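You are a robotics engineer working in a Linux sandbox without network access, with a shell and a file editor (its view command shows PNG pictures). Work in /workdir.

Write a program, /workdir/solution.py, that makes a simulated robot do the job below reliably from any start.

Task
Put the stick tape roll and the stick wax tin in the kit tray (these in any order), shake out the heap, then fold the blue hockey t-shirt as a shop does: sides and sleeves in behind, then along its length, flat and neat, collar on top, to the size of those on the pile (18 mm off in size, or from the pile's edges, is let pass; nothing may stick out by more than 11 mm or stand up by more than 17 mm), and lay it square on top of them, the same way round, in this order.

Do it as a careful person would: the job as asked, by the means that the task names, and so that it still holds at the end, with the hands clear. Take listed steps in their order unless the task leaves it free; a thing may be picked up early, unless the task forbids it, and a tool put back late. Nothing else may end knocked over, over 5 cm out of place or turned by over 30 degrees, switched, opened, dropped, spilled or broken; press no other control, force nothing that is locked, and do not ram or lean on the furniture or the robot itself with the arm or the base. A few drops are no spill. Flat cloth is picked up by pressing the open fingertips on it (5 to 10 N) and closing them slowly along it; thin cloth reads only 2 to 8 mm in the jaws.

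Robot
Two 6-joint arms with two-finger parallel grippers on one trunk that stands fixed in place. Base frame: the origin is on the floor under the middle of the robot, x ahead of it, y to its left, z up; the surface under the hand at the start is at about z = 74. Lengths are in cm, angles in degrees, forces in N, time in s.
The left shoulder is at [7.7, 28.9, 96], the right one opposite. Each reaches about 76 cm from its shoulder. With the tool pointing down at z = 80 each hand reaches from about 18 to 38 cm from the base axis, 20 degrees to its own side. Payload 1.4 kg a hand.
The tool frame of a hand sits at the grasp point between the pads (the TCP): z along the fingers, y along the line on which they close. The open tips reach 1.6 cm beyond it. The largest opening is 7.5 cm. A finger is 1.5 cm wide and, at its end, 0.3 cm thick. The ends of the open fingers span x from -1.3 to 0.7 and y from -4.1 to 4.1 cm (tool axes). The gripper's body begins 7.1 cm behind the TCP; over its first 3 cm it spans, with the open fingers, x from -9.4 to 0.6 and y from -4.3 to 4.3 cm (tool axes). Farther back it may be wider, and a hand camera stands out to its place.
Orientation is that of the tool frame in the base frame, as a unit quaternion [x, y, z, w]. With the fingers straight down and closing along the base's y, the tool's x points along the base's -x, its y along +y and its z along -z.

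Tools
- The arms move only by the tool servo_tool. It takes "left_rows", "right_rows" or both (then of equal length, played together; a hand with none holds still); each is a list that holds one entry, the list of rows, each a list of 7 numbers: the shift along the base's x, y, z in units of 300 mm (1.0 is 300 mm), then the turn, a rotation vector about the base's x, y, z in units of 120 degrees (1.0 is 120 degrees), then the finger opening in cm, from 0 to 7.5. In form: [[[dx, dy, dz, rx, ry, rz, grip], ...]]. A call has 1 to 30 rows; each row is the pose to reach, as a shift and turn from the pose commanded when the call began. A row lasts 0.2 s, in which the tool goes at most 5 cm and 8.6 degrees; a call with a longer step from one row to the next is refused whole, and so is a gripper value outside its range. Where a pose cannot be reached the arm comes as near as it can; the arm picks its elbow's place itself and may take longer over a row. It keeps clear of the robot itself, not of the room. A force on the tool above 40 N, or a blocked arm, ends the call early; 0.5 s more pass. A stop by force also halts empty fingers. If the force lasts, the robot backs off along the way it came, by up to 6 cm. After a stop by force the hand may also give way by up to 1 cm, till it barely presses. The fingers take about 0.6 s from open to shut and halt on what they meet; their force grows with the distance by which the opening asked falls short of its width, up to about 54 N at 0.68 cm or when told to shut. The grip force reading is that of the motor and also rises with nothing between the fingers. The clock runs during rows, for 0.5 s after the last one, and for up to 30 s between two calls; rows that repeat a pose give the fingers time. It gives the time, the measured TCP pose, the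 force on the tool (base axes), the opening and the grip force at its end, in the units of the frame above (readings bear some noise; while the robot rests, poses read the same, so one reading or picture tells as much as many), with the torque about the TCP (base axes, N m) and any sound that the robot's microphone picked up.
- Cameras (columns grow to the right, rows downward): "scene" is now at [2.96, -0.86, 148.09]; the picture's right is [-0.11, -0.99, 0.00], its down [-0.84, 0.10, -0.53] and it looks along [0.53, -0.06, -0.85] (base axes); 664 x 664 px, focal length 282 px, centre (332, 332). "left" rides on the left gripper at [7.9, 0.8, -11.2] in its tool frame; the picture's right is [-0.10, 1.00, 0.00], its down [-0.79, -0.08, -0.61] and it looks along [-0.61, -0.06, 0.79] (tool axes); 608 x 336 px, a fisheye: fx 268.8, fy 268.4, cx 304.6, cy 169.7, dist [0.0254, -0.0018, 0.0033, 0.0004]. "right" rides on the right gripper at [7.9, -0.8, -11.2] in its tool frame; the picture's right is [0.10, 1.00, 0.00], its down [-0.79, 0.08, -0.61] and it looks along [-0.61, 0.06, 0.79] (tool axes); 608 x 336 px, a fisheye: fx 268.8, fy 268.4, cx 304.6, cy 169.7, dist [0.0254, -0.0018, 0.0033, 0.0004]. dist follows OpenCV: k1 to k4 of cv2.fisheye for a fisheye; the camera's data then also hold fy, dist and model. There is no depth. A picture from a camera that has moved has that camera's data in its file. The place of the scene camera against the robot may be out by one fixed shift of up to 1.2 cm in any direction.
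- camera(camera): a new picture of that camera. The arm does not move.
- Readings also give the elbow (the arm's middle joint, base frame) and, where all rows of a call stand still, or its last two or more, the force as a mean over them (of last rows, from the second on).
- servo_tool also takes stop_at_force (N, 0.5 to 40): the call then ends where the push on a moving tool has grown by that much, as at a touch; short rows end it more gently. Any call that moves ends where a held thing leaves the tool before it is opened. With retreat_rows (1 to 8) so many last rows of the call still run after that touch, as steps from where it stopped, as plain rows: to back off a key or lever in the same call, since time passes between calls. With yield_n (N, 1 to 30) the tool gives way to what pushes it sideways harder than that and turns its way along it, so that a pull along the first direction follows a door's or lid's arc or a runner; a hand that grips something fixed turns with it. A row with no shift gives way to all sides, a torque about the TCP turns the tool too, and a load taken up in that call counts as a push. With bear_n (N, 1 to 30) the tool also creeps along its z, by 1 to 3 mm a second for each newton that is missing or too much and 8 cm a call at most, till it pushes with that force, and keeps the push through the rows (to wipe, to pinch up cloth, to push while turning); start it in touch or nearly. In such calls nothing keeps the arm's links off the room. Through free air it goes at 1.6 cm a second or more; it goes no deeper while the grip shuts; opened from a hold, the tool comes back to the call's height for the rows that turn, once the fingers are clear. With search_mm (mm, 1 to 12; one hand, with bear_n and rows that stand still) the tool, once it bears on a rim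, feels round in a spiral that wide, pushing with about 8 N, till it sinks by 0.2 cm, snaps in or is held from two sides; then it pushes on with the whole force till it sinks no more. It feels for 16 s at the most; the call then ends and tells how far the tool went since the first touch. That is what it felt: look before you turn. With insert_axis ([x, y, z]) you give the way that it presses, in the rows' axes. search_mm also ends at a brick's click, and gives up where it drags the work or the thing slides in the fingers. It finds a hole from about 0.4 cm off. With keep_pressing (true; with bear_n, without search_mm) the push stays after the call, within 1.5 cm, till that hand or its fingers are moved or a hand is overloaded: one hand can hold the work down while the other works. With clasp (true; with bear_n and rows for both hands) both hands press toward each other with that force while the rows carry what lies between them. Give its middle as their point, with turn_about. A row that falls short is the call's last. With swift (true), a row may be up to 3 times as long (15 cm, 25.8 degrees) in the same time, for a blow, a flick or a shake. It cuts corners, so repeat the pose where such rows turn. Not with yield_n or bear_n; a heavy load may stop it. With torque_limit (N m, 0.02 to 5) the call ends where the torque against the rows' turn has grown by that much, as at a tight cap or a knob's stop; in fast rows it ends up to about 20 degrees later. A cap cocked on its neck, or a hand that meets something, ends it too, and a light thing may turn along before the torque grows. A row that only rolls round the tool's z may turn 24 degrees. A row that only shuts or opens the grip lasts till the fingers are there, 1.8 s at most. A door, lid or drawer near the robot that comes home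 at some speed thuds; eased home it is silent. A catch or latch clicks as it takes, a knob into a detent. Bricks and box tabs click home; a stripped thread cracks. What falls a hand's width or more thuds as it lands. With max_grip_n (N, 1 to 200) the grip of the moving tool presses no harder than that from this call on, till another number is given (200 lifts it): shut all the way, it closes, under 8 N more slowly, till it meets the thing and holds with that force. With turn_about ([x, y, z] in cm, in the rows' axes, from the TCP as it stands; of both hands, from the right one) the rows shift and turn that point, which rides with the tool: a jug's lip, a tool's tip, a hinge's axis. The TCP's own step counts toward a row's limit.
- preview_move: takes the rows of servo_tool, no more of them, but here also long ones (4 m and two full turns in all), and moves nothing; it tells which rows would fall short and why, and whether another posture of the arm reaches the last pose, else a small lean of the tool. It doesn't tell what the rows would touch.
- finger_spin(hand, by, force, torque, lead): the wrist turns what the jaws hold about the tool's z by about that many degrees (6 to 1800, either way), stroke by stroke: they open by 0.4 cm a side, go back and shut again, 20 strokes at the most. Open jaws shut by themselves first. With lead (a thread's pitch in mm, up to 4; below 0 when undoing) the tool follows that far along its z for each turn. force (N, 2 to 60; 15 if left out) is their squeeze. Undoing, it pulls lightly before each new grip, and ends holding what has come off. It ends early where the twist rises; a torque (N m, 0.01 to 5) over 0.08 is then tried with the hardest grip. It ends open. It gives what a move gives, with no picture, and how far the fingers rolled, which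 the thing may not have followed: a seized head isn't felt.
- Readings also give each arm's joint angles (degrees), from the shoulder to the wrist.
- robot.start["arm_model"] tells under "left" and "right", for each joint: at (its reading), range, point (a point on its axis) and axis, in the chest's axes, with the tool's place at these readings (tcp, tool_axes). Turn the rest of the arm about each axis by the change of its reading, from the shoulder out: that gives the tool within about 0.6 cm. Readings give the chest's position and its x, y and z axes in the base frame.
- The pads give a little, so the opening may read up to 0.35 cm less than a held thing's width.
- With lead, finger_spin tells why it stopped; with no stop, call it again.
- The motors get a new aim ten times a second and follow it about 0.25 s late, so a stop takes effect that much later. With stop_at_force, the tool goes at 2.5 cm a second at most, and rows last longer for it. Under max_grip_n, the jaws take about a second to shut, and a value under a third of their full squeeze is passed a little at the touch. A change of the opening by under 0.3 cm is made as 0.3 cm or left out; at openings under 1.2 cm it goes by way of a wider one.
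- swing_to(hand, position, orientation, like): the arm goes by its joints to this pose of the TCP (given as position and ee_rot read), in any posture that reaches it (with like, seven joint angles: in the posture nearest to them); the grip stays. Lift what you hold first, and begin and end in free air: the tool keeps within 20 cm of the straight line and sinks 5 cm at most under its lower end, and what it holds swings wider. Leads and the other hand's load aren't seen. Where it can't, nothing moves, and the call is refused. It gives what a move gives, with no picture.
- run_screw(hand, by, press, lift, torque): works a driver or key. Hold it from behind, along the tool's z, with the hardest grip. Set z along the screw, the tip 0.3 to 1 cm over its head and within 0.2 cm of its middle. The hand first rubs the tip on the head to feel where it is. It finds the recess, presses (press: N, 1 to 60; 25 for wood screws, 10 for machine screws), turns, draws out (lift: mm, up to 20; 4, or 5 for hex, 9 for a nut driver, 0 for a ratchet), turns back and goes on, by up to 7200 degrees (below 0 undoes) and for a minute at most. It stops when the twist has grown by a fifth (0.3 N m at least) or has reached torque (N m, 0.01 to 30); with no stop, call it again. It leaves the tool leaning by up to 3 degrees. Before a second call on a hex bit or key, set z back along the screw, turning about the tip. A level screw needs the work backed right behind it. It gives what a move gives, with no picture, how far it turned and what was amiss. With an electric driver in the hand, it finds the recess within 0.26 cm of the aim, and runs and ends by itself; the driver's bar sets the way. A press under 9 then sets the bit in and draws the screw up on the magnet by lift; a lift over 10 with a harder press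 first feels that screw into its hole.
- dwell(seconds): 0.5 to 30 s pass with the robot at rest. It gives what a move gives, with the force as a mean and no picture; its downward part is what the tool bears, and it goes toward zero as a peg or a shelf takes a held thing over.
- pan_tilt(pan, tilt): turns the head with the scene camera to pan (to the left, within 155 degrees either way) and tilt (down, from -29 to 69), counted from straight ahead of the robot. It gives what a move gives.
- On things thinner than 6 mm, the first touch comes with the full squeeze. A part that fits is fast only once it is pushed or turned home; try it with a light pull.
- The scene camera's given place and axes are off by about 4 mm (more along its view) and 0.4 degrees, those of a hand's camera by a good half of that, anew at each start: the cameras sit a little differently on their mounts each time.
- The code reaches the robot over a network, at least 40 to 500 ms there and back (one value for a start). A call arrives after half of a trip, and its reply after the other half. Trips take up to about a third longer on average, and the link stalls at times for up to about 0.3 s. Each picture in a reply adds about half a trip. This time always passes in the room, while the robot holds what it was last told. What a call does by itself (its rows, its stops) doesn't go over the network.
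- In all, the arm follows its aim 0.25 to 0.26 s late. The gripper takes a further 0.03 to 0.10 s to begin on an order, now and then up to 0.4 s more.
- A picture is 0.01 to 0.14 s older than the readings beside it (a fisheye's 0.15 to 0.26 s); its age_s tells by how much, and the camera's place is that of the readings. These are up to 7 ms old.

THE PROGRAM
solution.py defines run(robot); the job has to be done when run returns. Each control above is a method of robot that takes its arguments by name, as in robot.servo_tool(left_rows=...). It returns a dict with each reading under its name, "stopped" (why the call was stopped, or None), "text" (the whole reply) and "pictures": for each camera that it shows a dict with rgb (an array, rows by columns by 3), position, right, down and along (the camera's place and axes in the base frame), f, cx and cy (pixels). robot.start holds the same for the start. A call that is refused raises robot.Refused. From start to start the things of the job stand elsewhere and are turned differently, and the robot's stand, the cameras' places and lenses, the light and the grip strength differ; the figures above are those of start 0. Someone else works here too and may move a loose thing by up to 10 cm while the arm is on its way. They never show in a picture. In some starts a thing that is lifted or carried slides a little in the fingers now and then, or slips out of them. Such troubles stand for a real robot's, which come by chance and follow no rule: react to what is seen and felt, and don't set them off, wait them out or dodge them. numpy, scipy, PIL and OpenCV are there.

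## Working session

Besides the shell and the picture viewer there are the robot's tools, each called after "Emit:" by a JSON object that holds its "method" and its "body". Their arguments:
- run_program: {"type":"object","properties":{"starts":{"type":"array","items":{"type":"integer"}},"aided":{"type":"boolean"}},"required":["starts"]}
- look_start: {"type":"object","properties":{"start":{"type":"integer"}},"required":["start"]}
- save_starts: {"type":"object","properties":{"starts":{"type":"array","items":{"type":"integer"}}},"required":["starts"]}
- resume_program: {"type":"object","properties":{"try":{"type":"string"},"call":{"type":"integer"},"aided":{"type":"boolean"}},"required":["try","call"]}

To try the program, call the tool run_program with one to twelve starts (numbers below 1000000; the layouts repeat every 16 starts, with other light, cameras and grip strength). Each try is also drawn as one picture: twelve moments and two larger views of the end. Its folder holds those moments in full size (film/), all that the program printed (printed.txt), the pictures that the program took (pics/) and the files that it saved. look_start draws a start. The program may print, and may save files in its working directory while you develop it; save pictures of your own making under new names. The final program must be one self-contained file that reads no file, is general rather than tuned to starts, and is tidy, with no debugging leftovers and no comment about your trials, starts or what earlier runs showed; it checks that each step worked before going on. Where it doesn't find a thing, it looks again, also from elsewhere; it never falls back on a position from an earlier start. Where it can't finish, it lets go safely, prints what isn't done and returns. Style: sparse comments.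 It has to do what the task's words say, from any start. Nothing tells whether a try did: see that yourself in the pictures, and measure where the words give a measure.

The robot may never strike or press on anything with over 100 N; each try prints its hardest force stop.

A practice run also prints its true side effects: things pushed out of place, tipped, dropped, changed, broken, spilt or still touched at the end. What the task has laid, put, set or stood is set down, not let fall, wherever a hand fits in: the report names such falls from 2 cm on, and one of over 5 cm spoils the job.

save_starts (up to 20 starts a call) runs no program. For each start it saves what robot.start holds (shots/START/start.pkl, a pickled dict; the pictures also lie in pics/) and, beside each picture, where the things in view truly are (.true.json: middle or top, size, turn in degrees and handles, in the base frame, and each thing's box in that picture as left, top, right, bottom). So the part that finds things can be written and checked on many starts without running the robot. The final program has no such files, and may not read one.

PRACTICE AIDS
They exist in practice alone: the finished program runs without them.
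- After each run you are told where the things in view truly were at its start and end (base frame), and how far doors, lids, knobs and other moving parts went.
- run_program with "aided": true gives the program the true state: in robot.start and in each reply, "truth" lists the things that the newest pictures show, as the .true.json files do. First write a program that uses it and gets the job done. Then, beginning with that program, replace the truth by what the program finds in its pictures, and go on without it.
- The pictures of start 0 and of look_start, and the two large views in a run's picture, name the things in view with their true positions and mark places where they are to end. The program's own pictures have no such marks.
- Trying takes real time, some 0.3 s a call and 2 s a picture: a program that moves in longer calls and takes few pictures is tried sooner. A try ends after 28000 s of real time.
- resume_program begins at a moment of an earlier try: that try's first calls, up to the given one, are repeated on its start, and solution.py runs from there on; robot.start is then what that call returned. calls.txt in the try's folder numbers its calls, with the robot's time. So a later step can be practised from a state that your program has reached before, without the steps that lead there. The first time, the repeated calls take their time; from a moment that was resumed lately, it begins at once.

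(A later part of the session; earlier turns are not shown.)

View /workdir/v/open2.png

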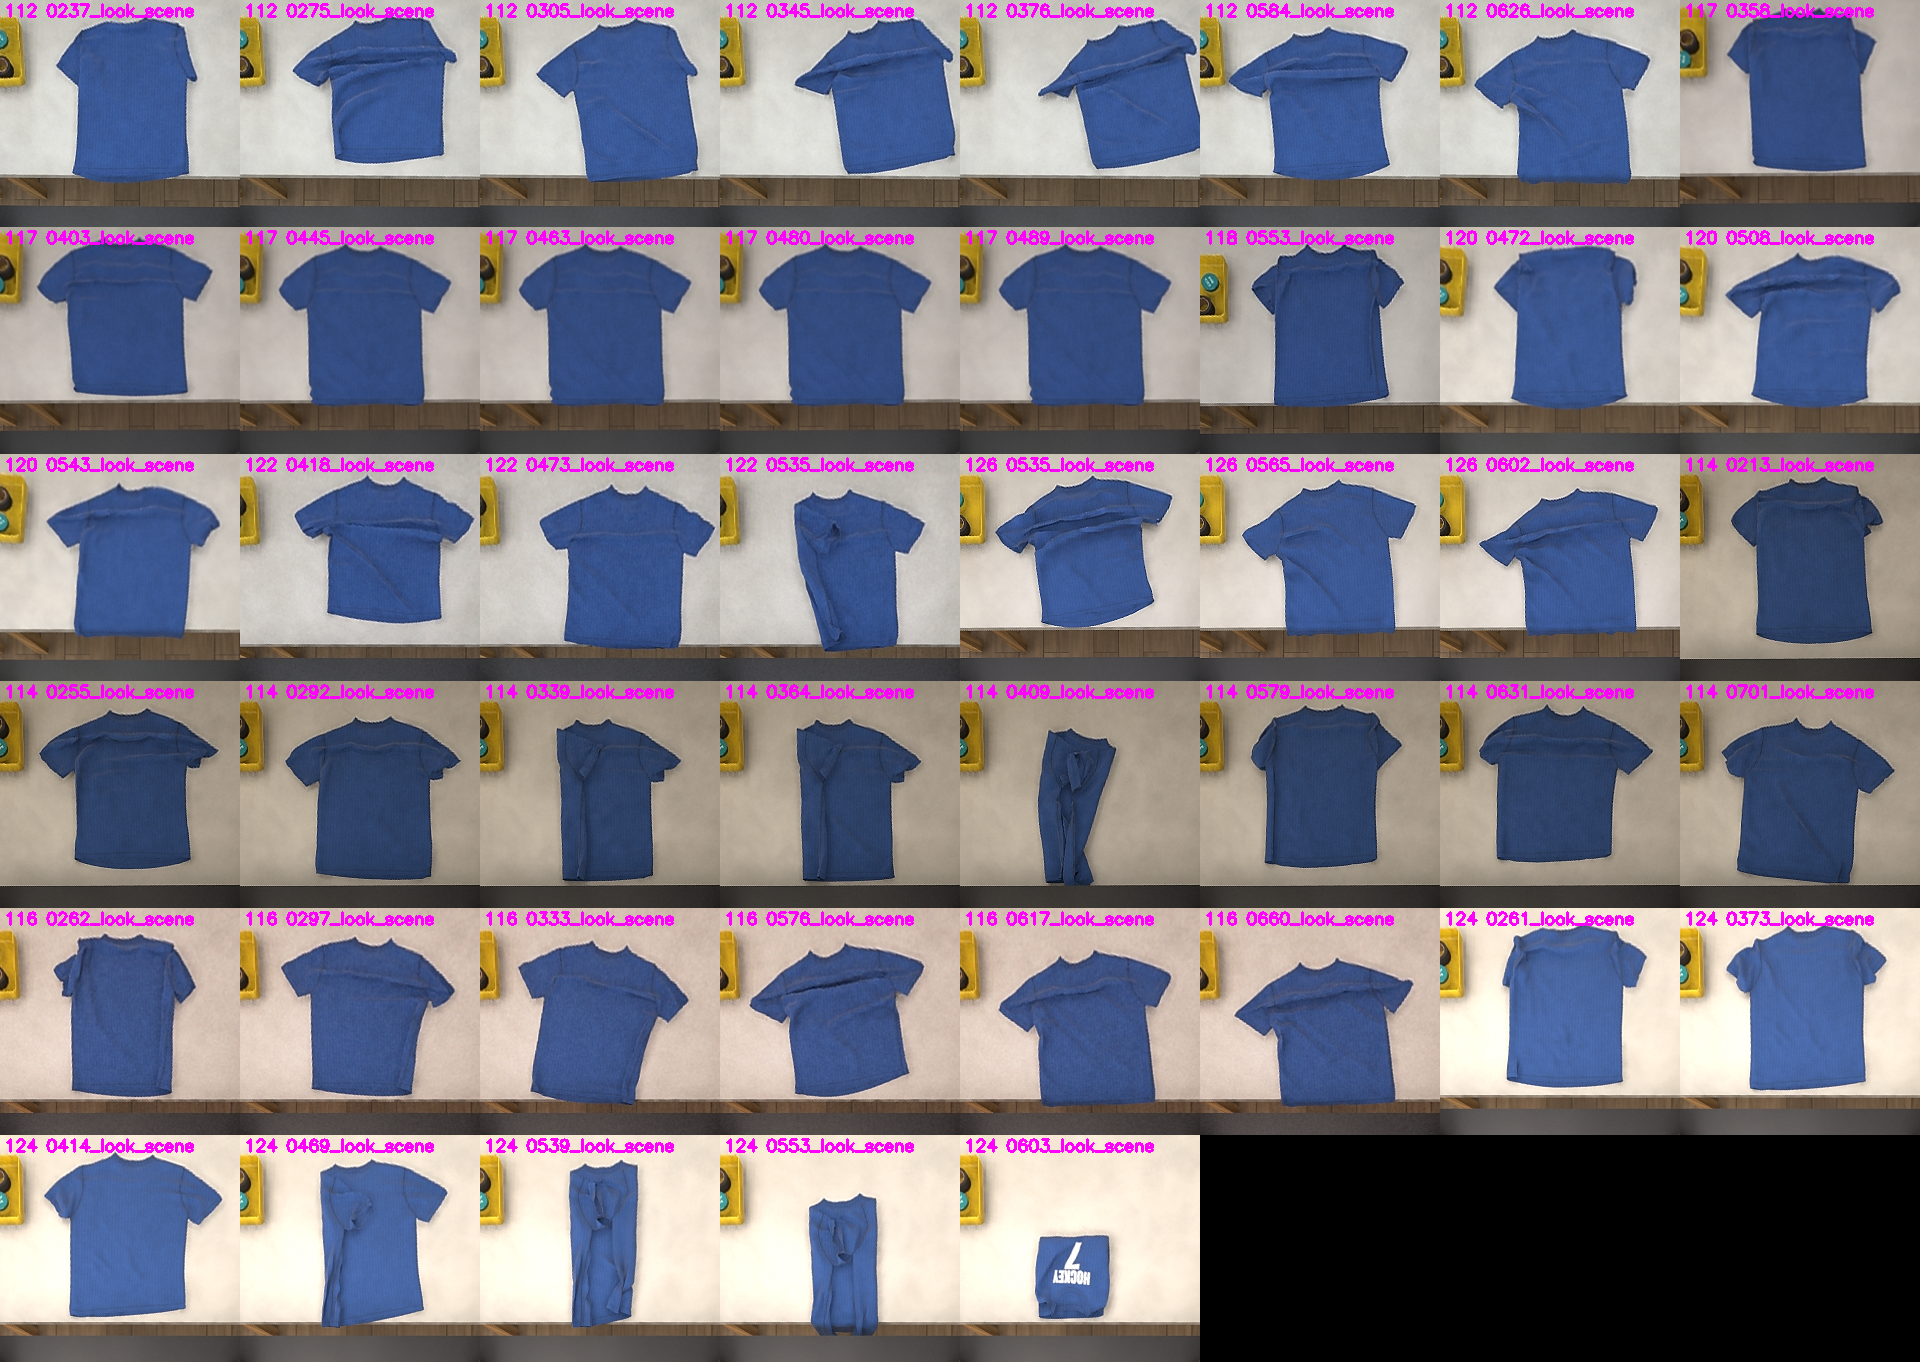

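```bash
cd /workdir/dev; wc -l lib.py vis.py things.py moves.py fold.py heap.py tow.py main.py; cat main.py; cat final.sh
```

```text
   396 lib.py
   491 vis.py
   268 things.py
   176 moves.py
   255 fold.py
   295 heap.py
   128 tow.py
   133 main.py
  2142 total


# ---------------------------------------------------------------- the job

LAYING = (shake_out, lay_again, spread)


def folded_step(A, view, mask, near, done):
    """The next step and its frame for a t-shirt that was last at near, if it shows a fold that came out well."""
    printed = print_area(view, view.packet() if fold_strip in done[-3:] else mask, 1.2)
    points = GRID[view.packet() if printed > 6 else view.cloth(0.9)]
    along, overhangs = near.local(points)[:, 0], points[:, 0] < A.edge + 1
    cut = overhangs.any() and printed <= 6
    F, length, sides = oblong(points[along > min(along[overhangs].max() + 1, along.max() - 10)] if cut else points, near.yaw)
    widths = np.diff(sides)[:-1]
    log('OBLONG', F.o, F.yaw, length, 'print', printed, 'uneven', printed > 6 and 20 < length < 27 and unevenness(view, F, length), '\n', sides.T, np.diff(sides).T)  # DEV
    if 15.0 < widths.min() and widths.max() < 25:
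        if printed > 6 and 20 < length < 27:
            curled = printed < 54 or unevenness(view, F, length) > 0.093
            curled = curled or OPT.get('smooth')  # DEV
            return smooth_collar if curled and smooth_collar not in done[-2:] else measure_packet, F
        if printed <= 6 and (25 if cut else 45) < length < 52:
            return fold_strip, Frame(F(length - LENGTH, 0), F.yaw)
    F, misfit = fit_shirt(mask, 1, near.yaw, ~overhang(A))
    log('FIT', 1, F.o, F.yaw, misfit, fold_line(view, F))  # DEV
    if printed <= 6 and misfit < 1.0 and all(b and 6 < b < 14.8 for b in fold_line(view, F)):
        return fold_second_side, F


def open_step(A, view, mask, done):
    """The next step and its frame for a t-shirt that lies open on its print, the collar away from the robot."""
    F, misfit = fit_shirt(mask, seen=in_sight(A, mask))
    log('FIT', 0, F.o, F.yaw, misfit)  # DEV
    if print_area(view, mask, 1.2) > 6 or abs(F.yaw) > 30 or misfit > 3.2:
        return None
    if COUNT.get('laid', 0) < OPT.get('relay', 0): return lay_again, F  # DEV
    B, body_misfit = fit_top(mask, F)
    sleeve = min(sleeve_end(mask, B, s)[1] for s in SIDE.values())
    yoke_flat = collar_rise(mask, B) > 1.6
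    tugs = list(takewhile(lambda step: step not in LAYING, reversed(done)))
    log('BODY', B.o, B.yaw, body_misfit, 'sleeves', np.array([sleeve_end(mask, B, s)[1] for s in SIDE.values()]), 'hem', hem_width(view, B), 'short', hem_shortfall(mask, B), 'collar', collar_rise(mask, B), 'edge', A.edge)  # DEV
    if body_misfit < 1.8 and misfit > 0.45 and yoke_flat:
        short = min(hem_shortfall(mask, B), B(hem_shortfall(mask, B), 0)[0] - A.edge + 2)
        if sleeve > 6 and (hem_width(view, B) < 34 or short > 2.5) and tug_sleeves in tugs and tug_hem not in tugs[:2]:
            return tug_hem, B
        if 2.4 < sleeve < 7.5 and tugs.count(tug_sleeves) < 3:
            return tug_sleeves, B
        if sleeve > 6 and (hem_width(view, B) < 34 or short > 2.5) and tug_hem not in tugs:
            return tug_hem, B
    if misfit < (1.3 if tug_hem in tugs else 1.0) and sleeve > 6 and yoke_flat and plan_first_side(A, F, None)[0] < 90:
        return fold_first_side, F
    return (lay_again, B) if body_misfit < 1.8 else None


def next_step(A, view, mask, near, done):
    """The step that the t-shirt is ready for, and its frame. near: its frame after the last step, if known."""
    if A.packet:
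        guess, size = A.packet
        guesses = guess, Frame(GRID[view.cloth(1.5 + float(drape(A, guess.o)))].mean(0), guess.yaw)
        F, cover = max((fit_packet(view, G, size, lambda points: drape(A, points)) for G in guesses), key=lambda f: f[1])
        log('PACKET AT', F.o, F.yaw, cover)  # DEV
        A.packet = (F, size) if cover > 0.6 else None
        if A.packet:
            return check_stack if norm(F.o - A.pile.o) < 8 else stack, F
    if near is not None and abs(near.yaw) > 20 and done[-1] in LAYING:
        F, misfit = fit_yoke(mask, near, -np.sign(near.yaw), ~overhang(A))
        log('YOKE', F.o, F.yaw, misfit, print_area(view, mask, 1.2))  # DEV
        if misfit < 0.9 and print_area(view, mask, 1.2) <= 6:
            return spread, F
    folding = near is not None and done[-1] not in (*LAYING, tug_sleeves, tug_hem)
    return folding and folded_step(A, view, mask, near, done) or open_step(A, view, mask, done) or (shake_out, None)


def fold_and_stack(A):
    """Looks before each step, and starts over by shaking the t-shirt out if a fold has gone wrong."""
    F, failures, done = None, 0, []
    for _ in range(60):
        try:
            view = look_for(A, lambda view: view if area(view.plan('blue') & on_table(A)) > 30 else None)
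            if view is None:
                return False
            mask = view.cloth(0.4)
            facts(A, 'look')  # DEV
            step, F = next_step(A, view, mask, F, done) if failures < 3 else (shake_out, None)
            mark(A, step.__name__, F)  # DEV
            if stop_here(A, step): return False  # DEV
            if A.out_of_time() and step not in (measure_packet, stack, check_stack):
                return False
            done.append(step)
            print(f"{A.last['clock']:.0f} s:", step.__name__.replace('_', ' '))
            F, failures = step(A, view, mask, F), 0
            if F is STACKED:
                return True
        except Exception as trouble:
            print('Trying again:', trouble)
            log('TROUBLE', trouble, '' if isinstance(trouble, Trouble) else traceback.format_exc())  # DEV
            failures += 1
            recover(A)
    return False


def survey(A):
    A.park(angle=85)
    A.robot.pan_tilt(pan=HEAD[0], tilt=HEAD[1])
    A.edge, A.end = find_table(A.scene())
    A.pile = look_for(A, find_pile)
    log('edge', A.edge, A.end, OPT)  # DEV


def run(robot):
    A = Arms(robot)
    log('WALL', time.time()); A = Arms(Counted(robot))  # DEV
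    stowed, stacked = {}, False
    try:
        survey(A)
        stow_both(A)
        stacked = A.pile is not None and fold_and_stack(A)
        log('DONE', stacked); A.robot.limit = 1e9  # DEV
        if OPT.get('nohome'): A.tray_home = None  # DEV
        if A.tray_home and not bring_tray(A, [A.tray_home]):
            print('Not done: the tray is not back in its place.')
        stowed = find_things(A)[0]
    except TimeUp: log('TIME UP'); A.robot.limit = 1e9; recover(A)  # DEV
    except Exception as trouble:
        print('Stopped:', trouble)
        log(traceback.format_exc())  # DEV
        recover(A)
    A.park()
    for name in ROUND:
        if name not in stowed:
            print(f'Not done: the {name} is not seen in the tray.')
    if not stacked:
        print('Not done: the t-shirt does not lie folded on the pile.')
#!/bin/bash
cd /workdir/dev; cat lib.py vis.py things.py moves.py fold.py heap.py tow.py main.py | grep -v '# DEV' > ../solution.py
python3 - <<'P'
import ast,builtins,re,symtable
src=open('/workdir/solution.py').read(); tree=ast.parse(src)
top=symtable.symtable(src,'s','exec'); names={s.get_name() for s in top.get_symbols() if s.is_assigned() or s.is_imported() or s.is_namespace()}
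def walk(t):
    for s in t.get_symbols():
        if s.is_global() and s.is_referenced() and s.get_name() not in names and not hasattr(builtins,s.get_name()): print('UNDEFINED',t.get_name(),s.get_name())
        if t.get_type()=='function' and s.is_local() and not s.is_referenced() and not s.is_parameter() and s.get_name()!='_' and len(re.findall(r'\b'+re.escape(s.get_name())+r'\b',ast.get_source_segment(src,next((n for n in ast.walk(tree) if isinstance(n,ast.FunctionDef) and n.name==t.get_name() and n.lineno==t.get_lineno()),tree)) or 'x x'))==1: print('unused local',t.get_name(),s.get_name())
    for c in t.get_children(): walk(c)
walk(top)
for n in names|{f.name for c in tree.body if isinstance(c,ast.ClassDef) for f in c.body if isinstance(f,ast.FunctionDef)}:
    if len(re.findall(r'\b'+n+r'\b',src))<2: print('unused',n)
print(len(src.splitlines()),'lines; longest',max(map(len,src.splitlines())))
P
```

```bash
cd /workdir/dev; cat heap.py
```

```text
# ---------------------------------------------------------------- shaking out

MIDLINE = -2.0
SLEEVES = (1, 2)
SHOULDERS = 28.2
LAYS = ((0, 0, True), (0, 35, False), (42, 0, True), (-25, 0, False), (0, 0, True))


def shake(A, hands):
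    A.play({h: [(A.cmd[h][0] - 9 * k * UP, A.cmd[h][1], 0) for k in (1, 1, 0, 0, 1, 1, 0, 0, 0, 0)] for h in hands}, swift=True)
    check_hold(A, hands)


def rising(start, top):
    return [xyz((start + top) / 2, 0.25 * start[2] + 0.75 * top[2]), top]


def draw_out(A, hand, height=14):
    """Lifts the t-shirt in one hand, shakes it, and trails it over the table toward that hand's own side."""
    top = np.array([max(A.edge + 12, 37), -17 * SIDE[hand], TABLE + 60])
    end = top + (-1, SIDE[hand] * (50 - 0.5 * (height - 14)), height - 60)
    A.park(OTHER[hand])
    carry(A, {hand: (rising(A.tip(hand), top), tool(radial(hand, top)))}, 4.5)
    shake(A, [hand])
    carry(A, {hand: (rising(top, end), tool(radial(hand, end)))}, 4.0)


def take_corner(A, hand, mask, corner, opening=3.4, thick=0.6):
    inward = inward_at(mask, corner)
    return pinch(A, hand, corner + (1.0 + 0.4 * opening) * inward, heading(inward), inward, mask, opening, thick, slack=90)


def reaches(A, hand, mask, corner):
    p = corner + 2.4 * inward_at(mask, corner)
    return p[0] > A.edge + 1 and not crowding((A.tray, A.pile), p, 3) and stance(A, hand, p, radial(hand, p), 30)[1] is not None


def take_tail(A, hand):
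    """The end that the other hand has trailed is the corner of the t-shirt farthest from its hold."""
    mask, hold = A.scene().cloth(), A.felt_tip(OTHER[hand])[:2]
    corners = sorted(corners_of(mask), key=lambda p: -norm(p - hold))
    tail = next((p for p in corners[:3] if norm(p - hold) > 15 and reaches(A, hand, mask, p)), None)
    facts(A, 'streak'); log('  tail', hand, tail, np.array(corners[:3]).ravel())  # DEV
    if tail is None:
        raise Trouble('no corner has come out')
    take_corner(A, hand, mask, tail)


def abreast(span, way, twist=0, pitch=0):
    """Paths for hands that stay span apart. way: (x, height)."""
    return {h: ([np.array([x, MIDLINE + s * span / 2, TABLE + z]) for x, z in way], tool(s * twist, pitch)) for h, s in SIDE.items()}


def stretch(A):
    """Raises the t-shirt between the hands, draws it taut and shakes it. Returns the hands' distance."""
    place = [(50, 44)]
    least = min(44, norm(A.felt_tip('left') - A.felt_tip('right')) - 1)
    carry(A, {h: (rising(A.tip(h), p), R) for h, ((p,), R) in abreast(least, place).items()}, 4.0)
    A.glide(abreast(62, place), 1.0, stop_at_force=9)
    span = float(norm(A.felt_tip('left') - A.felt_tip('right')))
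    log('TAUT', span, bool(A.last['stopped']), A.width('left'), A.width('right'))  # DEV
    carry(A, abreast(span - 4, place))
    shake(A, SIDE)
    facts(A, 'taut', True)  # DEV
    return span


def hang_anew(A, hand, height=22):
    """One hand keeps its hold, and the other takes the corner that then hangs lowest. Returns that other hand."""
    set_down(A, [h for h in SIDE if h != hand and holds(A, h)], 44)
    draw_out(A, hand, height)
    take_tail(A, OTHER[hand])
    return OTHER[hand]


def take_two_corners(A, mask):
    """Lifts the heap by its rim, and works from there to one corner and on to another."""
    centre = GRID[mask].mean(0)
    rim = sorted([*corners_of(mask), *to_base(max(contours(mask), key=len)[::20, 0])], key=lambda p: -norm(p - centre))
    hand, p = next(((h, p) for p in rim for h in sorted(SIDE, key=lambda h: stretch_to(h, p)) if reaches(A, h, mask, p)), (None, None))
    if hand is None:
        raise Trouble('the t-shirt is out of reach')
    take_corner(A, hand, mask, p, 4.5, 1.5)
    hang_anew(A, hand, 14)
    set_down(A, [hand], 6)
    return hang_anew(A, OTHER[hand])


def shift_for(hand, p):
    """How far the t-shirt has to be drawn toward the hand's side for it to reach p."""
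    return next((d for d in range(0, 30, 2) if stretch_to(hand, p + [-0.25 * d, SIDE[hand] * d]) < 62), 30)


def next_corner(A, view):
    """The hand that is to change its hold, the place of its next corner, and whether the print is up if that is the second sleeve.

    Held by a sleeve and the opposite hem corner, the t-shirt shows its other sleeve, and which side is up."""
    mask = view.cloth()
    printed = print_area(view, mask) > 8
    misfit, held, corners = fit_halves(mask, view.plan('seen', TABLE + 0.6), *(A.felt_tip(h)[:2] - A.offset[h] for h in SIDE))
    facts(A, 'across'); log('ACROSS misfit', misfit, 'print', print_area(view, mask), 'held', np.ravel(held), [(p.round().tolist(), round(float(c), 1)) for p, c in corners], 'hands', *(A.felt_tip(h)[:2] - A.offset[h] for h in SIDE))  # DEV
    options = []
    if misfit < 2.4:
        at = {h: next((k for k in range(4) if norm(CORNERS[k] - p) < 7), None) for h, p in zip(SIDE, held)}
        if None not in at.values() and abs(at['left'] - at['right']) == 2:
            hand = next(h for h in SIDE if (at[h] in SLEEVES) == printed)
            return hand, next(corners[k][0] for k in SLEEVES if k not in at.values()), 'print' if printed else 'back'
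        for hand, kept in zip(SIDE, held[::-1]):
            for k, (p, clear) in enumerate(corners):
                j, shift = at[OTHER[hand]], shift_for(hand, p)
                if clear > 2.5 and k not in at.values() and shift <= 22:
                    worth = 0 if j is None else 100 + 10 * (k not in SLEEVES) if abs(j - k) == 2 else 50
                    options.append((worth + norm(CORNERS[k] - kept) / 10 - 0.3 * shift + 0.3 * min(clear, 10), hand, p))
    if options:
        worth, hand, p = max(options, key=lambda o: o[0])
        return hand, p, 'diagonal' if worth > 80 else 'corner'
    p = max(corners_of(mask), key=lambda p: p[0])
    return min(SIDE, key=lambda h: stretch_to(h, p)), p, 'corner'


def change_hold(A, hand, p):
    """The hand lets go and takes the corner at p."""
    shift = min(shift_for(hand, p), 22)
    move = np.array([max(-0.25 * shift, 23 - A.tip(hand)[0]), SIDE[hand] * shift, 0])
    if shift:
        nudge(A, {h: move for h in SIDE}, 3.0)
    set_down(A, [hand])
    A.park(hand)
    mask, p = A.scene().cloth(), p + 0.7 * move[:2]
    options = [q for q in corners_of(mask)[:7] if reaches(A, hand, mask, q)]
    facts(A, 'change'); log('CHANGE', hand, 'shift', shift, p, np.ravel(options))  # DEV
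    if not options:
        raise Trouble('no corner has come out')
    take_corner(A, hand, mask, min(enumerate(options), key=lambda o: norm(o[1] - p) + 0.7 * o[0])[1], 3.0, 0.4)


def lay_doubled(A, hand):
    """Changes holds till the t-shirt lies doubled with the back of its yoke up. Returns the yoke's frame."""
    x = float(np.clip(A.edge + 7, 31, 34.5))
    for _ in range(10):
        if A.out_of_time():
            break
        span, prospect = stretch(A), None
        if span > 43:
            carry(A, abreast(span - 2, [(72, 42), (70, 34), (x + 6, 8), (x, 3.5)]), 4.0)
            hand, p, prospect = next_corner(A, A.scene())
            log('CHOICE', hand, p, prospect)  # DEV
            if prospect == 'back':
                return free_yoke(A, OTHER[hand], p)
            change_hold(A, hand, p)
        if prospect != 'diagonal':
            hand = hang_anew(A, hand)
    raise Trouble('the shoulders do not come out')


def free_yoke(A, hand, far_tip):
    """The hand draws its sleeve off the shoulder, and both let go."""
    s = SIDE[hand]
    nudge(A, {hand: np.array([max(-7.0, max(A.edge - 1, 22) - A.tip(hand)[0]), s * 1.0, 1.0]), OTHER[hand]: np.array([-2.0, s * 1.0, 0])}, 2.5)
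    let_go(A, {h: (0, 0) for h in SIDE}, 4.0)
    A.park()
    return Frame(Frame(far_tip, s * 40)(-38.6, s * 27.4), s * 40)


def draw_over_edge(A, end, twist, pitch, gather):
    """Shakes the t-shirt by its shoulders, hangs it over the table's edge, and draws it up onto its print.

    With gather, the hands draw together as the sleeves touch down, which leaves those lying outward."""
    x, span = max(A.edge - 5, 21), SHOULDERS - 1
    carry(A, {h: (rising(A.tip(h), p), R) for h, ((p,), R) in abreast(span, [(44, 50)], twist, pitch).items()}, 4.5)
    shake(A, SIDE)
    facts(A, 'hung', True)  # DEV
    down = [(x + 2, 48), (x, 42), (x, 18.5)]
    if gather:
        carry(A, abreast(span, down + [(A.edge + 11, 17)], twist), 4.5)
        carry(A, abreast(span, [(A.edge + 15, 13)], twist, pitch), 2.5)
        facts(A, 'above', True)  # DEV
        carry(A, abreast(13, [(A.edge + 20, 2.0)], twist, pitch), 2.0)
    else:
        carry(A, abreast(span, down, twist), 4.5)
        carry(A, abreast(span, [(A.edge + 7, 3.5)], twist, pitch), 4.0)
    facts(A, 'landed', True)  # DEV
    carry(A, abreast(SHOULDERS, [(end, 2.3)], max(twist, 0)), 3.0)


def shift_yoke(A, hand, F, shift):
    nudge(A, {hand: xyz(shift, 1.5)})
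    let_go(A, {hand: (0, 0)})
    return Frame(F.o + 0.85 * shift, F.yaw)


def spread(A, view, mask, F):
    """Takes both shoulders and lays the t-shirt out, in one way after another till both sleeves show."""
    holds_at = {h: F(43.8, s * 14.6) for h, s in SIDE.items()}
    near, far = sorted(SIDE, key=lambda h: holds_at[h][0])
    if stance(A, far, holds_at[far], F.yaw)[1] is None:
        take_corner(A, far, mask, F(33.3, SIDE[far] * 24.6), 3.0, 0.4)
        return shift_yoke(A, far, F, np.array([-1.0, 9.0 * SIDE[far]]))
    for h in (near, far) if holds_at[near][0] > A.edge + 0.5 else (far,):
        pinch(A, h, holds_at[h], F.yaw, -dirv(F.yaw + SIDE[h] * 27), mask, 3.0, 0.4, 0.08, yoke=F)
        log('HELD', h, F.local(A.felt_tip(h)[:2] - A.offset[h]), yaw_of(A.cmd[h][1]) - F.yaw, 'pitch', pitch_of(A.cmd[h][1]))  # DEV
    if not holds(A, near):
        return shift_yoke(A, far, F, np.array([7.0, 4.0 * SIDE[far]]))
    G = Frame((max(A.edge - 2, 22.5), MIDLINE), 0)
    end = G.o[0] + 44.5
    for count, lay in enumerate(LAYS):
        draw_over_edge(A, end, *lay)
        mask = A.scene().cloth(0.4, 9)
        G = fit_body(mask, G, in_sight(A, mask))[0]
        shown = {h: sleeve_end(mask, G, s)[1] for h, s in SIDE.items()}
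        facts(A, 'laid'); state(A, 'left', 'laid'); state(A, 'right', 'laid'); log('LAID', lay, G.o, G.yaw, np.array(list(shown.values())), 'collar', collar_rise(mask, G))  # DEV
        if min(shown.values()) > 3.6 - 0.3 * count or A.out_of_time():
            break
    COUNT['laid'] = COUNT.get('laid', 0) + 1  # DEV
    carry(A, abreast(SHOULDERS, [(end, 6.5), (end - 1.5, 2.3), (end, 2.1)], max(lay[0], 0)), 1.5)
    facts(A, 'hopped', True)  # DEV
    if min(shown.values()) < 2.0 and max(shown.values()) > 3.0:
        return sweep_out(A, min(SIDE, key=shown.get), G)
    let_go(A, {h: (1.5, 0) for h in SIDE})
    return G


def sweep_out(A, hand, F):
    """Lifts a shoulder till its sleeve hangs free, and lays it down inward, so that the sleeve trails out and can be taken."""
    s = SIDE[hand]
    let_go(A, {OTHER[hand]: (1.5, 0)})
    A.park(OTHER[hand])
    way = [F(a, s * b, z) + xyz(A.offset[hand], 0) for a, b, z in ((42, 15, 9), (40, 18.5, 16), (40.5, 16, 12), (41.5, 5.5, 3.3))]
    carry(A, {hand: (way, None)}, 2.5)
    facts(A, 'sweep', True); state(A, hand, 'sweep')  # DEV
    let_go(A, {hand: (0, 0)})
    A.park()
    mask = A.scene().cloth(0.4)
    facts(A, 'swept'); log('SWEPT', hand, [F.local(sleeve_end(mask, F, k, 0.55 if k == s else 0.15)[0]) for k in (1, -1)])  # DEV
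    return tug_sleeves(A, None, mask, F, hand)


def draw_apart(A, F, places):
    """Draws the two held points to their places on the open t-shirt."""
    ends = {h: F(a, SIDE[h] * (b + 0.5), A.floor[h] + 1.8) + xyz(A.offset[h], 0) for h, (a, b) in places.items()}
    ends = {h: np.maximum(end, (A.edge - 1.5, -np.inf, 0)) for h, end in ends.items()}
    nudge(A, {h: to_height(A, h, 1.8) for h in SIDE})
    A.glide({h: ([ends[h]], A.cmd[h][1]) for h in SIDE}, 1.0, stop_at_force=16)
    facts(A, 'apart', True); state(A, 'left', 'apart'); state(A, 'right', 'apart')  # DEV
    let_go(A, {h: 2.0 * s * F.v for h, s in SIDE.items()})
    return F


def tug_sleeves(A, view, mask, F, swept=None):
    for h, s in SIDE.items():
        take_corner(A, h, mask, sleeve_end(mask, F, s, 0.55 if h == swept else 0.15)[0], 2.8, 0.4)
    return draw_apart(A, F, {h: (36.6, 24.1) for h in SIDE})


def tug_hem(A, view, mask, F):
    places = {}
    for h, s in SIDE.items():
        H = fit_part(mask, Frame(F(np.clip(hem_shortfall(mask, F), 0, 6), 0), F.yaw), (6, s * 18))
        pinch(A, h, hem_hold(A, H, s), F.yaw + s * 25, 0.2 * F.u - 0.8 * s * F.v, mask, slack=50)
        places[h] = np.abs(H.local(A.felt_tip(h)[:2] - A.offset[h])) - (0.7, 0)
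    return draw_apart(A, F, places)


def lay_again(A, view, mask, F):
    """Takes the t-shirt, which lies open but not flat, by a sleeve and the opposite hem corner."""
    if clear_tray(A):
        return F
    hand = max(SIDE, key=lambda h: sleeve_end(mask, F, SIDE[h])[1])
    s = SIDE[hand]
    take_corner(A, hand, mask, sleeve_end(mask, F, s)[0], 3.0, 0.4)
    pinch(A, OTHER[hand], hem_hold(A, fit_part(mask, F, (6, -s * 18)), -s), F.yaw - s * 25, 0.2 * F.u + 0.8 * s * F.v, mask, slack=50)
    return lay_doubled(A, hand)


def shake_out(A, view, mask, _):
    if clear_tray(A):
        return None
    return lay_doubled(A, take_two_corners(A, mask))


def recover(A):
    """Gets whatever the hands still hold back onto the table."""
    holding = [h for h in SIDE if holds(A, h)]
    empty = [h for h in SIDE if h not in holding]
    if any(A.felt_tip(h)[2] > TABLE + 15 or A.felt_tip(h)[0] < A.edge for h in holding):
        empty, holding = empty + holding[1:], holding[:1]
        A.play({h: [(*A.cmd[h], 4.0)] * 2 for h in empty})
        try:
            draw_out(A, holding[0])
        except Trouble:
            pass
    set_down(A, holding)
    A.play({h: [(*A.cmd[h], 4.0)] for h in SIDE})
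```

```bash
cd /workdir/dev; cat moves.py; grep -n "def hem_hold" -A14 fold.py; grep -n "def hem_width" -A14 vis.py; grep -n "def hem_shortfall" -A12 vis.py; grep -n PATIENCE lib.py
```

```text
# ---------------------------------------------------------------- handling cloth

HOVER = 2.8
TRUNK = 17.0
PITCHES = (0, 6, -6, 12, -12, 18, -18, 24, 29, 33, 37, 40, 43)


def can_stand(A, hand, p, R, spare=0.0):
    """Whether the fingertips can come down at p, and spare cm farther out."""
    at = xyz(p + A.offset[hand], TABLE) - TIP * R[:, 2]
    camera = at + R @ CAMERA
    if camera[0] < TRUNK or A.tray and camera[2] < TABLE + 7 and distance_to_box(A.tray, TRAY, camera) < 3.5:
        return False
    return all(margin(hand, at + d, R) >= 2.5 for d in (xyz(spare * dirv(radial(hand, at)), 0), HOVER * UP - [1.4, 0, 0]))


def stance(A, hand, points, yaw, slack=40):
    """Cost and tool axes for the fingertips to stand level at the points, closing across the line of yaw or nearly."""
    points, found = np.reshape(points, (-1, 2)), [(math.inf, None)]
    for off in range(-slack, slack + 1, 10):
        for facing in (yaw + off, yaw + off + 180):
            turned = abs(wrap(facing - radial(hand, points.mean(0))))
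            for pitch, spare in ((pitch, spare) for spare in (2.0, 0.7) for pitch in PITCHES if turned < 112):
                R = tool(facing, pitch)
                if all(can_stand(A, hand, p, R, spare) for p in points):
                    gap = min(gap_between(**{**A.cmd, hand: (xyz(p + A.offset[hand], TABLE) - TIP * R[:, 2], R)}) for p in points)
                    cost = abs(off) * min(1, 45 / slack) ** 2 + 0.8 * abs(pitch) + 0.1 * turned - 15 * spare + 20 * max(3 - gap, 0)
                    found.append((cost, R))
                    break
    return min(found, key=lambda f: f[0])


def pitch_of(R):
    return math.degrees(math.asin(R[:2, 2] @ dirv(yaw_of(R))))


def sight(A, hand, p, mask, height, trust, yoke=None):
    """Learns how far from the scene camera's places the hand finds the cloth, trusting the distance in part.

    Along the straight top of a shoulder, with yoke as the t-shirt's frame, only the seam tells the place."""
    view, s = A.close_up(hand), SIDE[hand]
    shift, misfit = shift_of_outline(view, mask, p, A.offset[hand], height + A.floor[hand])
    if yoke:
        along = dirv(yoke.yaw - s * 63)
        shift = shift + along * (along @ (A.offset[hand] - shift))
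        seam = find_seam(view, Frame(yoke.o + shift, yoke.yaw), s, height + A.floor[hand])
        log('  seam', seam)  # DEV
        shift = shift + along * (seam or 0)
    facing = dirv(yaw_of(A.cmd[hand][1]))
    log('  outline', hand, 'at', p, 'was', A.offset[hand], 'now', shift, 'misfit', misfit, 'pitch', pitch_of(A.cmd[hand][1]), 'yaw', heading(facing))  # DEV
    found = misfit < 0.9 and norm(shift) < 6
    if found:
        A.offset[hand] = shift + facing * (facing @ (A.offset[hand] - shift)) * (1 - trust)
    return found


def touch(A, hand, p, R, opening, mask=None, thick=0.3, force=6, tilt=0, yoke=None):
    """Sets the open fingertips on the cloth at p, the hand's camera correcting the place. Returns where they are."""
    if R is None:
        raise Trouble('the cloth is out of reach')
    base = PILE_TOP if A.pile and distance_to_box(A.pile, PILE, p) < 1 else 0.0
    over = xyz(p + A.offset[hand], TABLE + base + thick + HOVER) - TIP * R[:, 2]
    if norm(over - A.cmd[hand][0]) < 6:
        A.move(hand, over, R, opening, n=2)
    else:
        A.travel({hand: (over, R, opening)}, clear=TABLE + 10 + base + 2 * thick)
    if mask is not None and not sight(A, hand, p, mask, base + thick, np.interp(pitch_of(R), (10, 40), (1, 0.35)), yoke) and thick < 0.5:
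        raise Trouble('the t-shirt is not where it was')
    steeper = (tool(yaw_of(R), pitch) for pitch in np.arange(pitch_of(R), 47, 2))
    R = rot(xyz(dirv(yaw_of(R)), 0), tilt) @ next((R2 for R2 in steeper if can_stand(A, hand, p, R2, 1.2)), R)
    aim = xyz(p + A.offset[hand] - 1.8 * R[:2, 2], TABLE + base + A.floor[hand] + 0.6)
    low = A.tip(hand) + aim - A.felt_tip(hand) - TIP * R[:, 2]
    before = A.last[hand + '_ft_force'][2]
    for again in (False, True):
        rows = A.line(hand, A.cmd[hand][0] + (2.0 + thick) * UP) if again else []
        A.play({hand: rows + [(low + lift * UP, R, opening) for lift in (1.2 + thick, 0.6, 0)]})
        for _ in range(3):
            A.play({hand: [A.now(hand)] * 4}, bear_n=force)
            if A.last[hand + '_ft_force'][2] - before > 0.4 * force:
                break
        A.floor[hand] = float(np.clip(A.felt_tip(hand)[2] - TABLE - base - 0.2, -0.3, 1.2))
        if mask is None or thick > 1.3 or not sight(A, hand, p, mask, base + thick, 0.8, yoke):
            return p
        miss = p + A.offset[hand] - A.felt_tip(hand)[:2]
        state(A, hand, 'touch'); log('    miss', miss, 'along, across', Frame((0, 0), yaw_of(R)).local(miss))  # DEV
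        if again or norm(miss) < 0.9:
            return p - miss
        low = low + xyz(miss, 0)


def holds(A, hand):
    return A.grip[hand] == 0 and 0.03 < A.width(hand) < 2.5


def pinch(A, hand, p, yaw, inward, mask, opening=2.8, thick=0.3, least=0.15, slack=40, yoke=None):
    """Pinches the cloth at p; after a miss, farther in, wider and tilted. Returns the point that the inner finger took."""
    usual = A.offset[hand]
    for force, tilt, enough in ((6, 0, least), (8, 5, least), (8, -5, least / 2), (10, 0, 0)):
        R = stance(A, hand, p, yaw, slack)[1]
        taken = touch(A, hand, p, R, opening, mask, thick, force, tilt, yoke)
        at, R = A.cmd[hand]
        openings = [*np.arange(opening - 0.6, 1.25, -0.6), 0, 0]
        A.play({hand: [(at + 0.02 * (-1) ** i * UP, R, g) for i, g in enumerate(openings)]}, bear_n=force)
        state(A, hand, 'shut')  # DEV
        at = A.cmd[hand][0]
        for lift in (0.0, 0.5, 1.0):
            if A.width(hand) > 0.03 and (A.last[hand + '_grasp_force'] < 30 or A.width(hand) > 1.5):
                A.move(hand, at + lift * UP, grip=0, n=3)
                state(A, hand, 'wait')  # DEV
        state(A, hand, 'closed' if holds(A, hand) and A.width(hand) >= enough else f'MISS{tilt}')  # DEV
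        if holds(A, hand) and A.width(hand) >= enough:
            A.offset[hand] = (A.offset[hand] + usual) / 2
            return taken + R[:2, 1] * np.sign(R[:2, 1] @ inward) * opening / 2
        A.move(hand, grip=opening)
        p, opening = p + inward, min(opening + 0.4, 7.5)
    raise Trouble('the cloth does not come up in the fingers')


def make_way(A, hand, shift=(0, 0)):
    """Raises what the hand holds a little and leans the wrist out of the other arm's way."""
    p, R = A.cmd[hand]
    A.move(hand, *giving_way(hand, p + xyz(shift, 2.0), tool(yaw_of(R)), 28), n=3)


def check_hold(A, hands):
    if not all(holds(A, h) for h in hands):
        raise Trouble('the cloth has slipped from the fingers')


def carry(A, paths, step=3.5, **options):
    for _ in range(3):
        whole = A.glide(paths, step, **options)
        check_hold(A, paths)
        if whole or max(norm(A.felt_tip(h) - points[-1]) for h, (points, _) in paths.items()) < 3.5:
            return
        if 'force' in str(A.last['stopped']):
            break
        paths = {h: ([p for p in points if norm(p - points[-1]) <= norm(A.tip(h) - points[-1])], R) for h, (points, R) in paths.items()}
    raise Trouble('the move with the cloth was cut short')


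def nudge(A, shifts, step=1.5):
    carry(A, {h: ([A.tip(h) + shift], A.cmd[h][1]) for h, shift in shifts.items()}, step)


def to_height(A, hand, height):
    return UP * (TABLE + A.floor[hand] + height - A.felt_tip(hand)[2])


def let_go(A, onward, opening=2.5):
    """Opens, strokes on along the given shifts to uncurl the cloth's end, and lifts."""
    rows = {}
    for h, shift in onward.items():
        tip, R = A.tip(h), A.cmd[h][1]
        way = [tip + xyz(shift, 0) * k + UP * z for k, z in ((0.5, 0.1), (1, 0.4), (1.2, 3), (1.2, 7))]
        rows[h] = [(*A.cmd[h], opening)] + [(*tip_pose(h, p, R, 1.0), opening) for p in way]
    A.play(kept_apart(rows) if len(rows) == 2 else rows)


def set_down(A, hands, height=3.0):
    if hands:
        A.glide({h: ([A.tip(h) + UP * min(to_height(A, h, height)[2], -0.1)], A.cmd[h][1]) for h in hands})
        let_go(A, {h: (0, 0) for h in hands}, 4.0)


def slide(A, start, end):
    """Presses on the folded cloth at start and draws it over the table."""
    options = {h: stance(A, h, [start, *through([start, end], n=3)], heading(end - start), 30) for h in SIDE}
    hand = min(options, key=lambda h: options[h][0])
    touch(A, hand, start, options[hand][1], 7.0, force=4)
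    at, R = A.cmd[hand]
    A.play({hand: [(at + xyz(p - start, 0), R, 7.0) for p in through([start, end + 1.5 * unit(end - start)], 1.8)]}, bear_n=4)
    state(A, hand, 'slid'); log('    wanted', end + A.offset[hand])  # DEV
    A.play({hand: [(*tip_pose(hand, A.tip(hand) + z * UP, A.cmd[hand][1], 1.0), 7.0) for z in (2, 6)]})
26:def hem_hold(A, G, s):
27-    """The point of the side seam nearest to the hem that lies on the table."""
28-    return G(1.8 + beyond(A.edge + 0.8, G(1.8, s * 16.1)[0]), s * 16.1)
29-
30-
31-def cuff_holds(G, s):
32-    """Points along the cuff, from the sleeve's tip back."""
33-    back = np.arange(9.0)
34-    return G(37.8 - 0.88 * back, s * (25.2 - 0.45 * back))
35-
36-
37-def side_cost(A, boxes, G, s, hands):
38-    """For taking up the side s of the t-shirt at G, with one hand at the hem corner and one at the cuff."""
39-    at_cuff, cuff = min(((strain(hands[1], p, 2.5) + 6 * i, p) for i, p in enumerate(cuff_holds(G, s)[::2])), key=lambda o: o[0])
40-    hem, camera = hem_hold(A, G, s), cuff - 12 * dirv(radial(hands[1], cuff))
387:def hem_width(view, F):
388-    return sum(middling(cloth_ends(view, F(np.arange(4.0, 10), np.zeros(6)), s * F.v, 0.4, 24)) or 18.2 for s in SIDE.values())
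389-
390-
391-def hem_shortfall(mask, F):
392-    """How far ridges have drawn the hem's corners up toward the collar."""
393-    a, b = F.local(GRID[mask]).T
394-    return float(np.mean([np.min(a[np.abs(b - 13 * s) < 1], initial=20) for s in (1, -1)]))
395-
396-
397-def fit_packet(view, guess, size, ground):
398-    """The middle of the folded t-shirt, which lies over the heights ground(points)."""
399-    rim = through(np.array([(1, 1), (1, -1), (-1, -1), (-1, 1), (1, 1)]) * np.array(size) / 2, 3.0)
400-
401-    def solid(q):
391:def hem_shortfall(mask, F):
392-    """How far ridges have drawn the hem's corners up toward the collar."""
393-    a, b = F.local(GRID[mask]).T
394-    return float(np.mean([np.min(a[np.abs(b - 13 * s) < 1], initial=20) for s in (1, -1)]))
395-
396-
397-def fit_packet(view, guess, size, ground):
398-    """The middle of the folded t-shirt, which lies over the heights ground(points)."""
399-    rim = through(np.array([(1, 1), (1, -1), (-1, -1), (-1, 1), (1, 1)]) * np.array(size) / 2, 3.0)
400-
401-    def solid(q):
402-        points = Frame(q, q[2])(*rim.T)
403-        return np.concatenate([xyz(points, TABLE + ground(points) + h) for h in (0.7, 2.4)])
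15:PATIENCE = 8200.0
248:        """PATIENCE is in seconds of real time."""
249:        return time.monotonic() - self.began > PATIENCE
```

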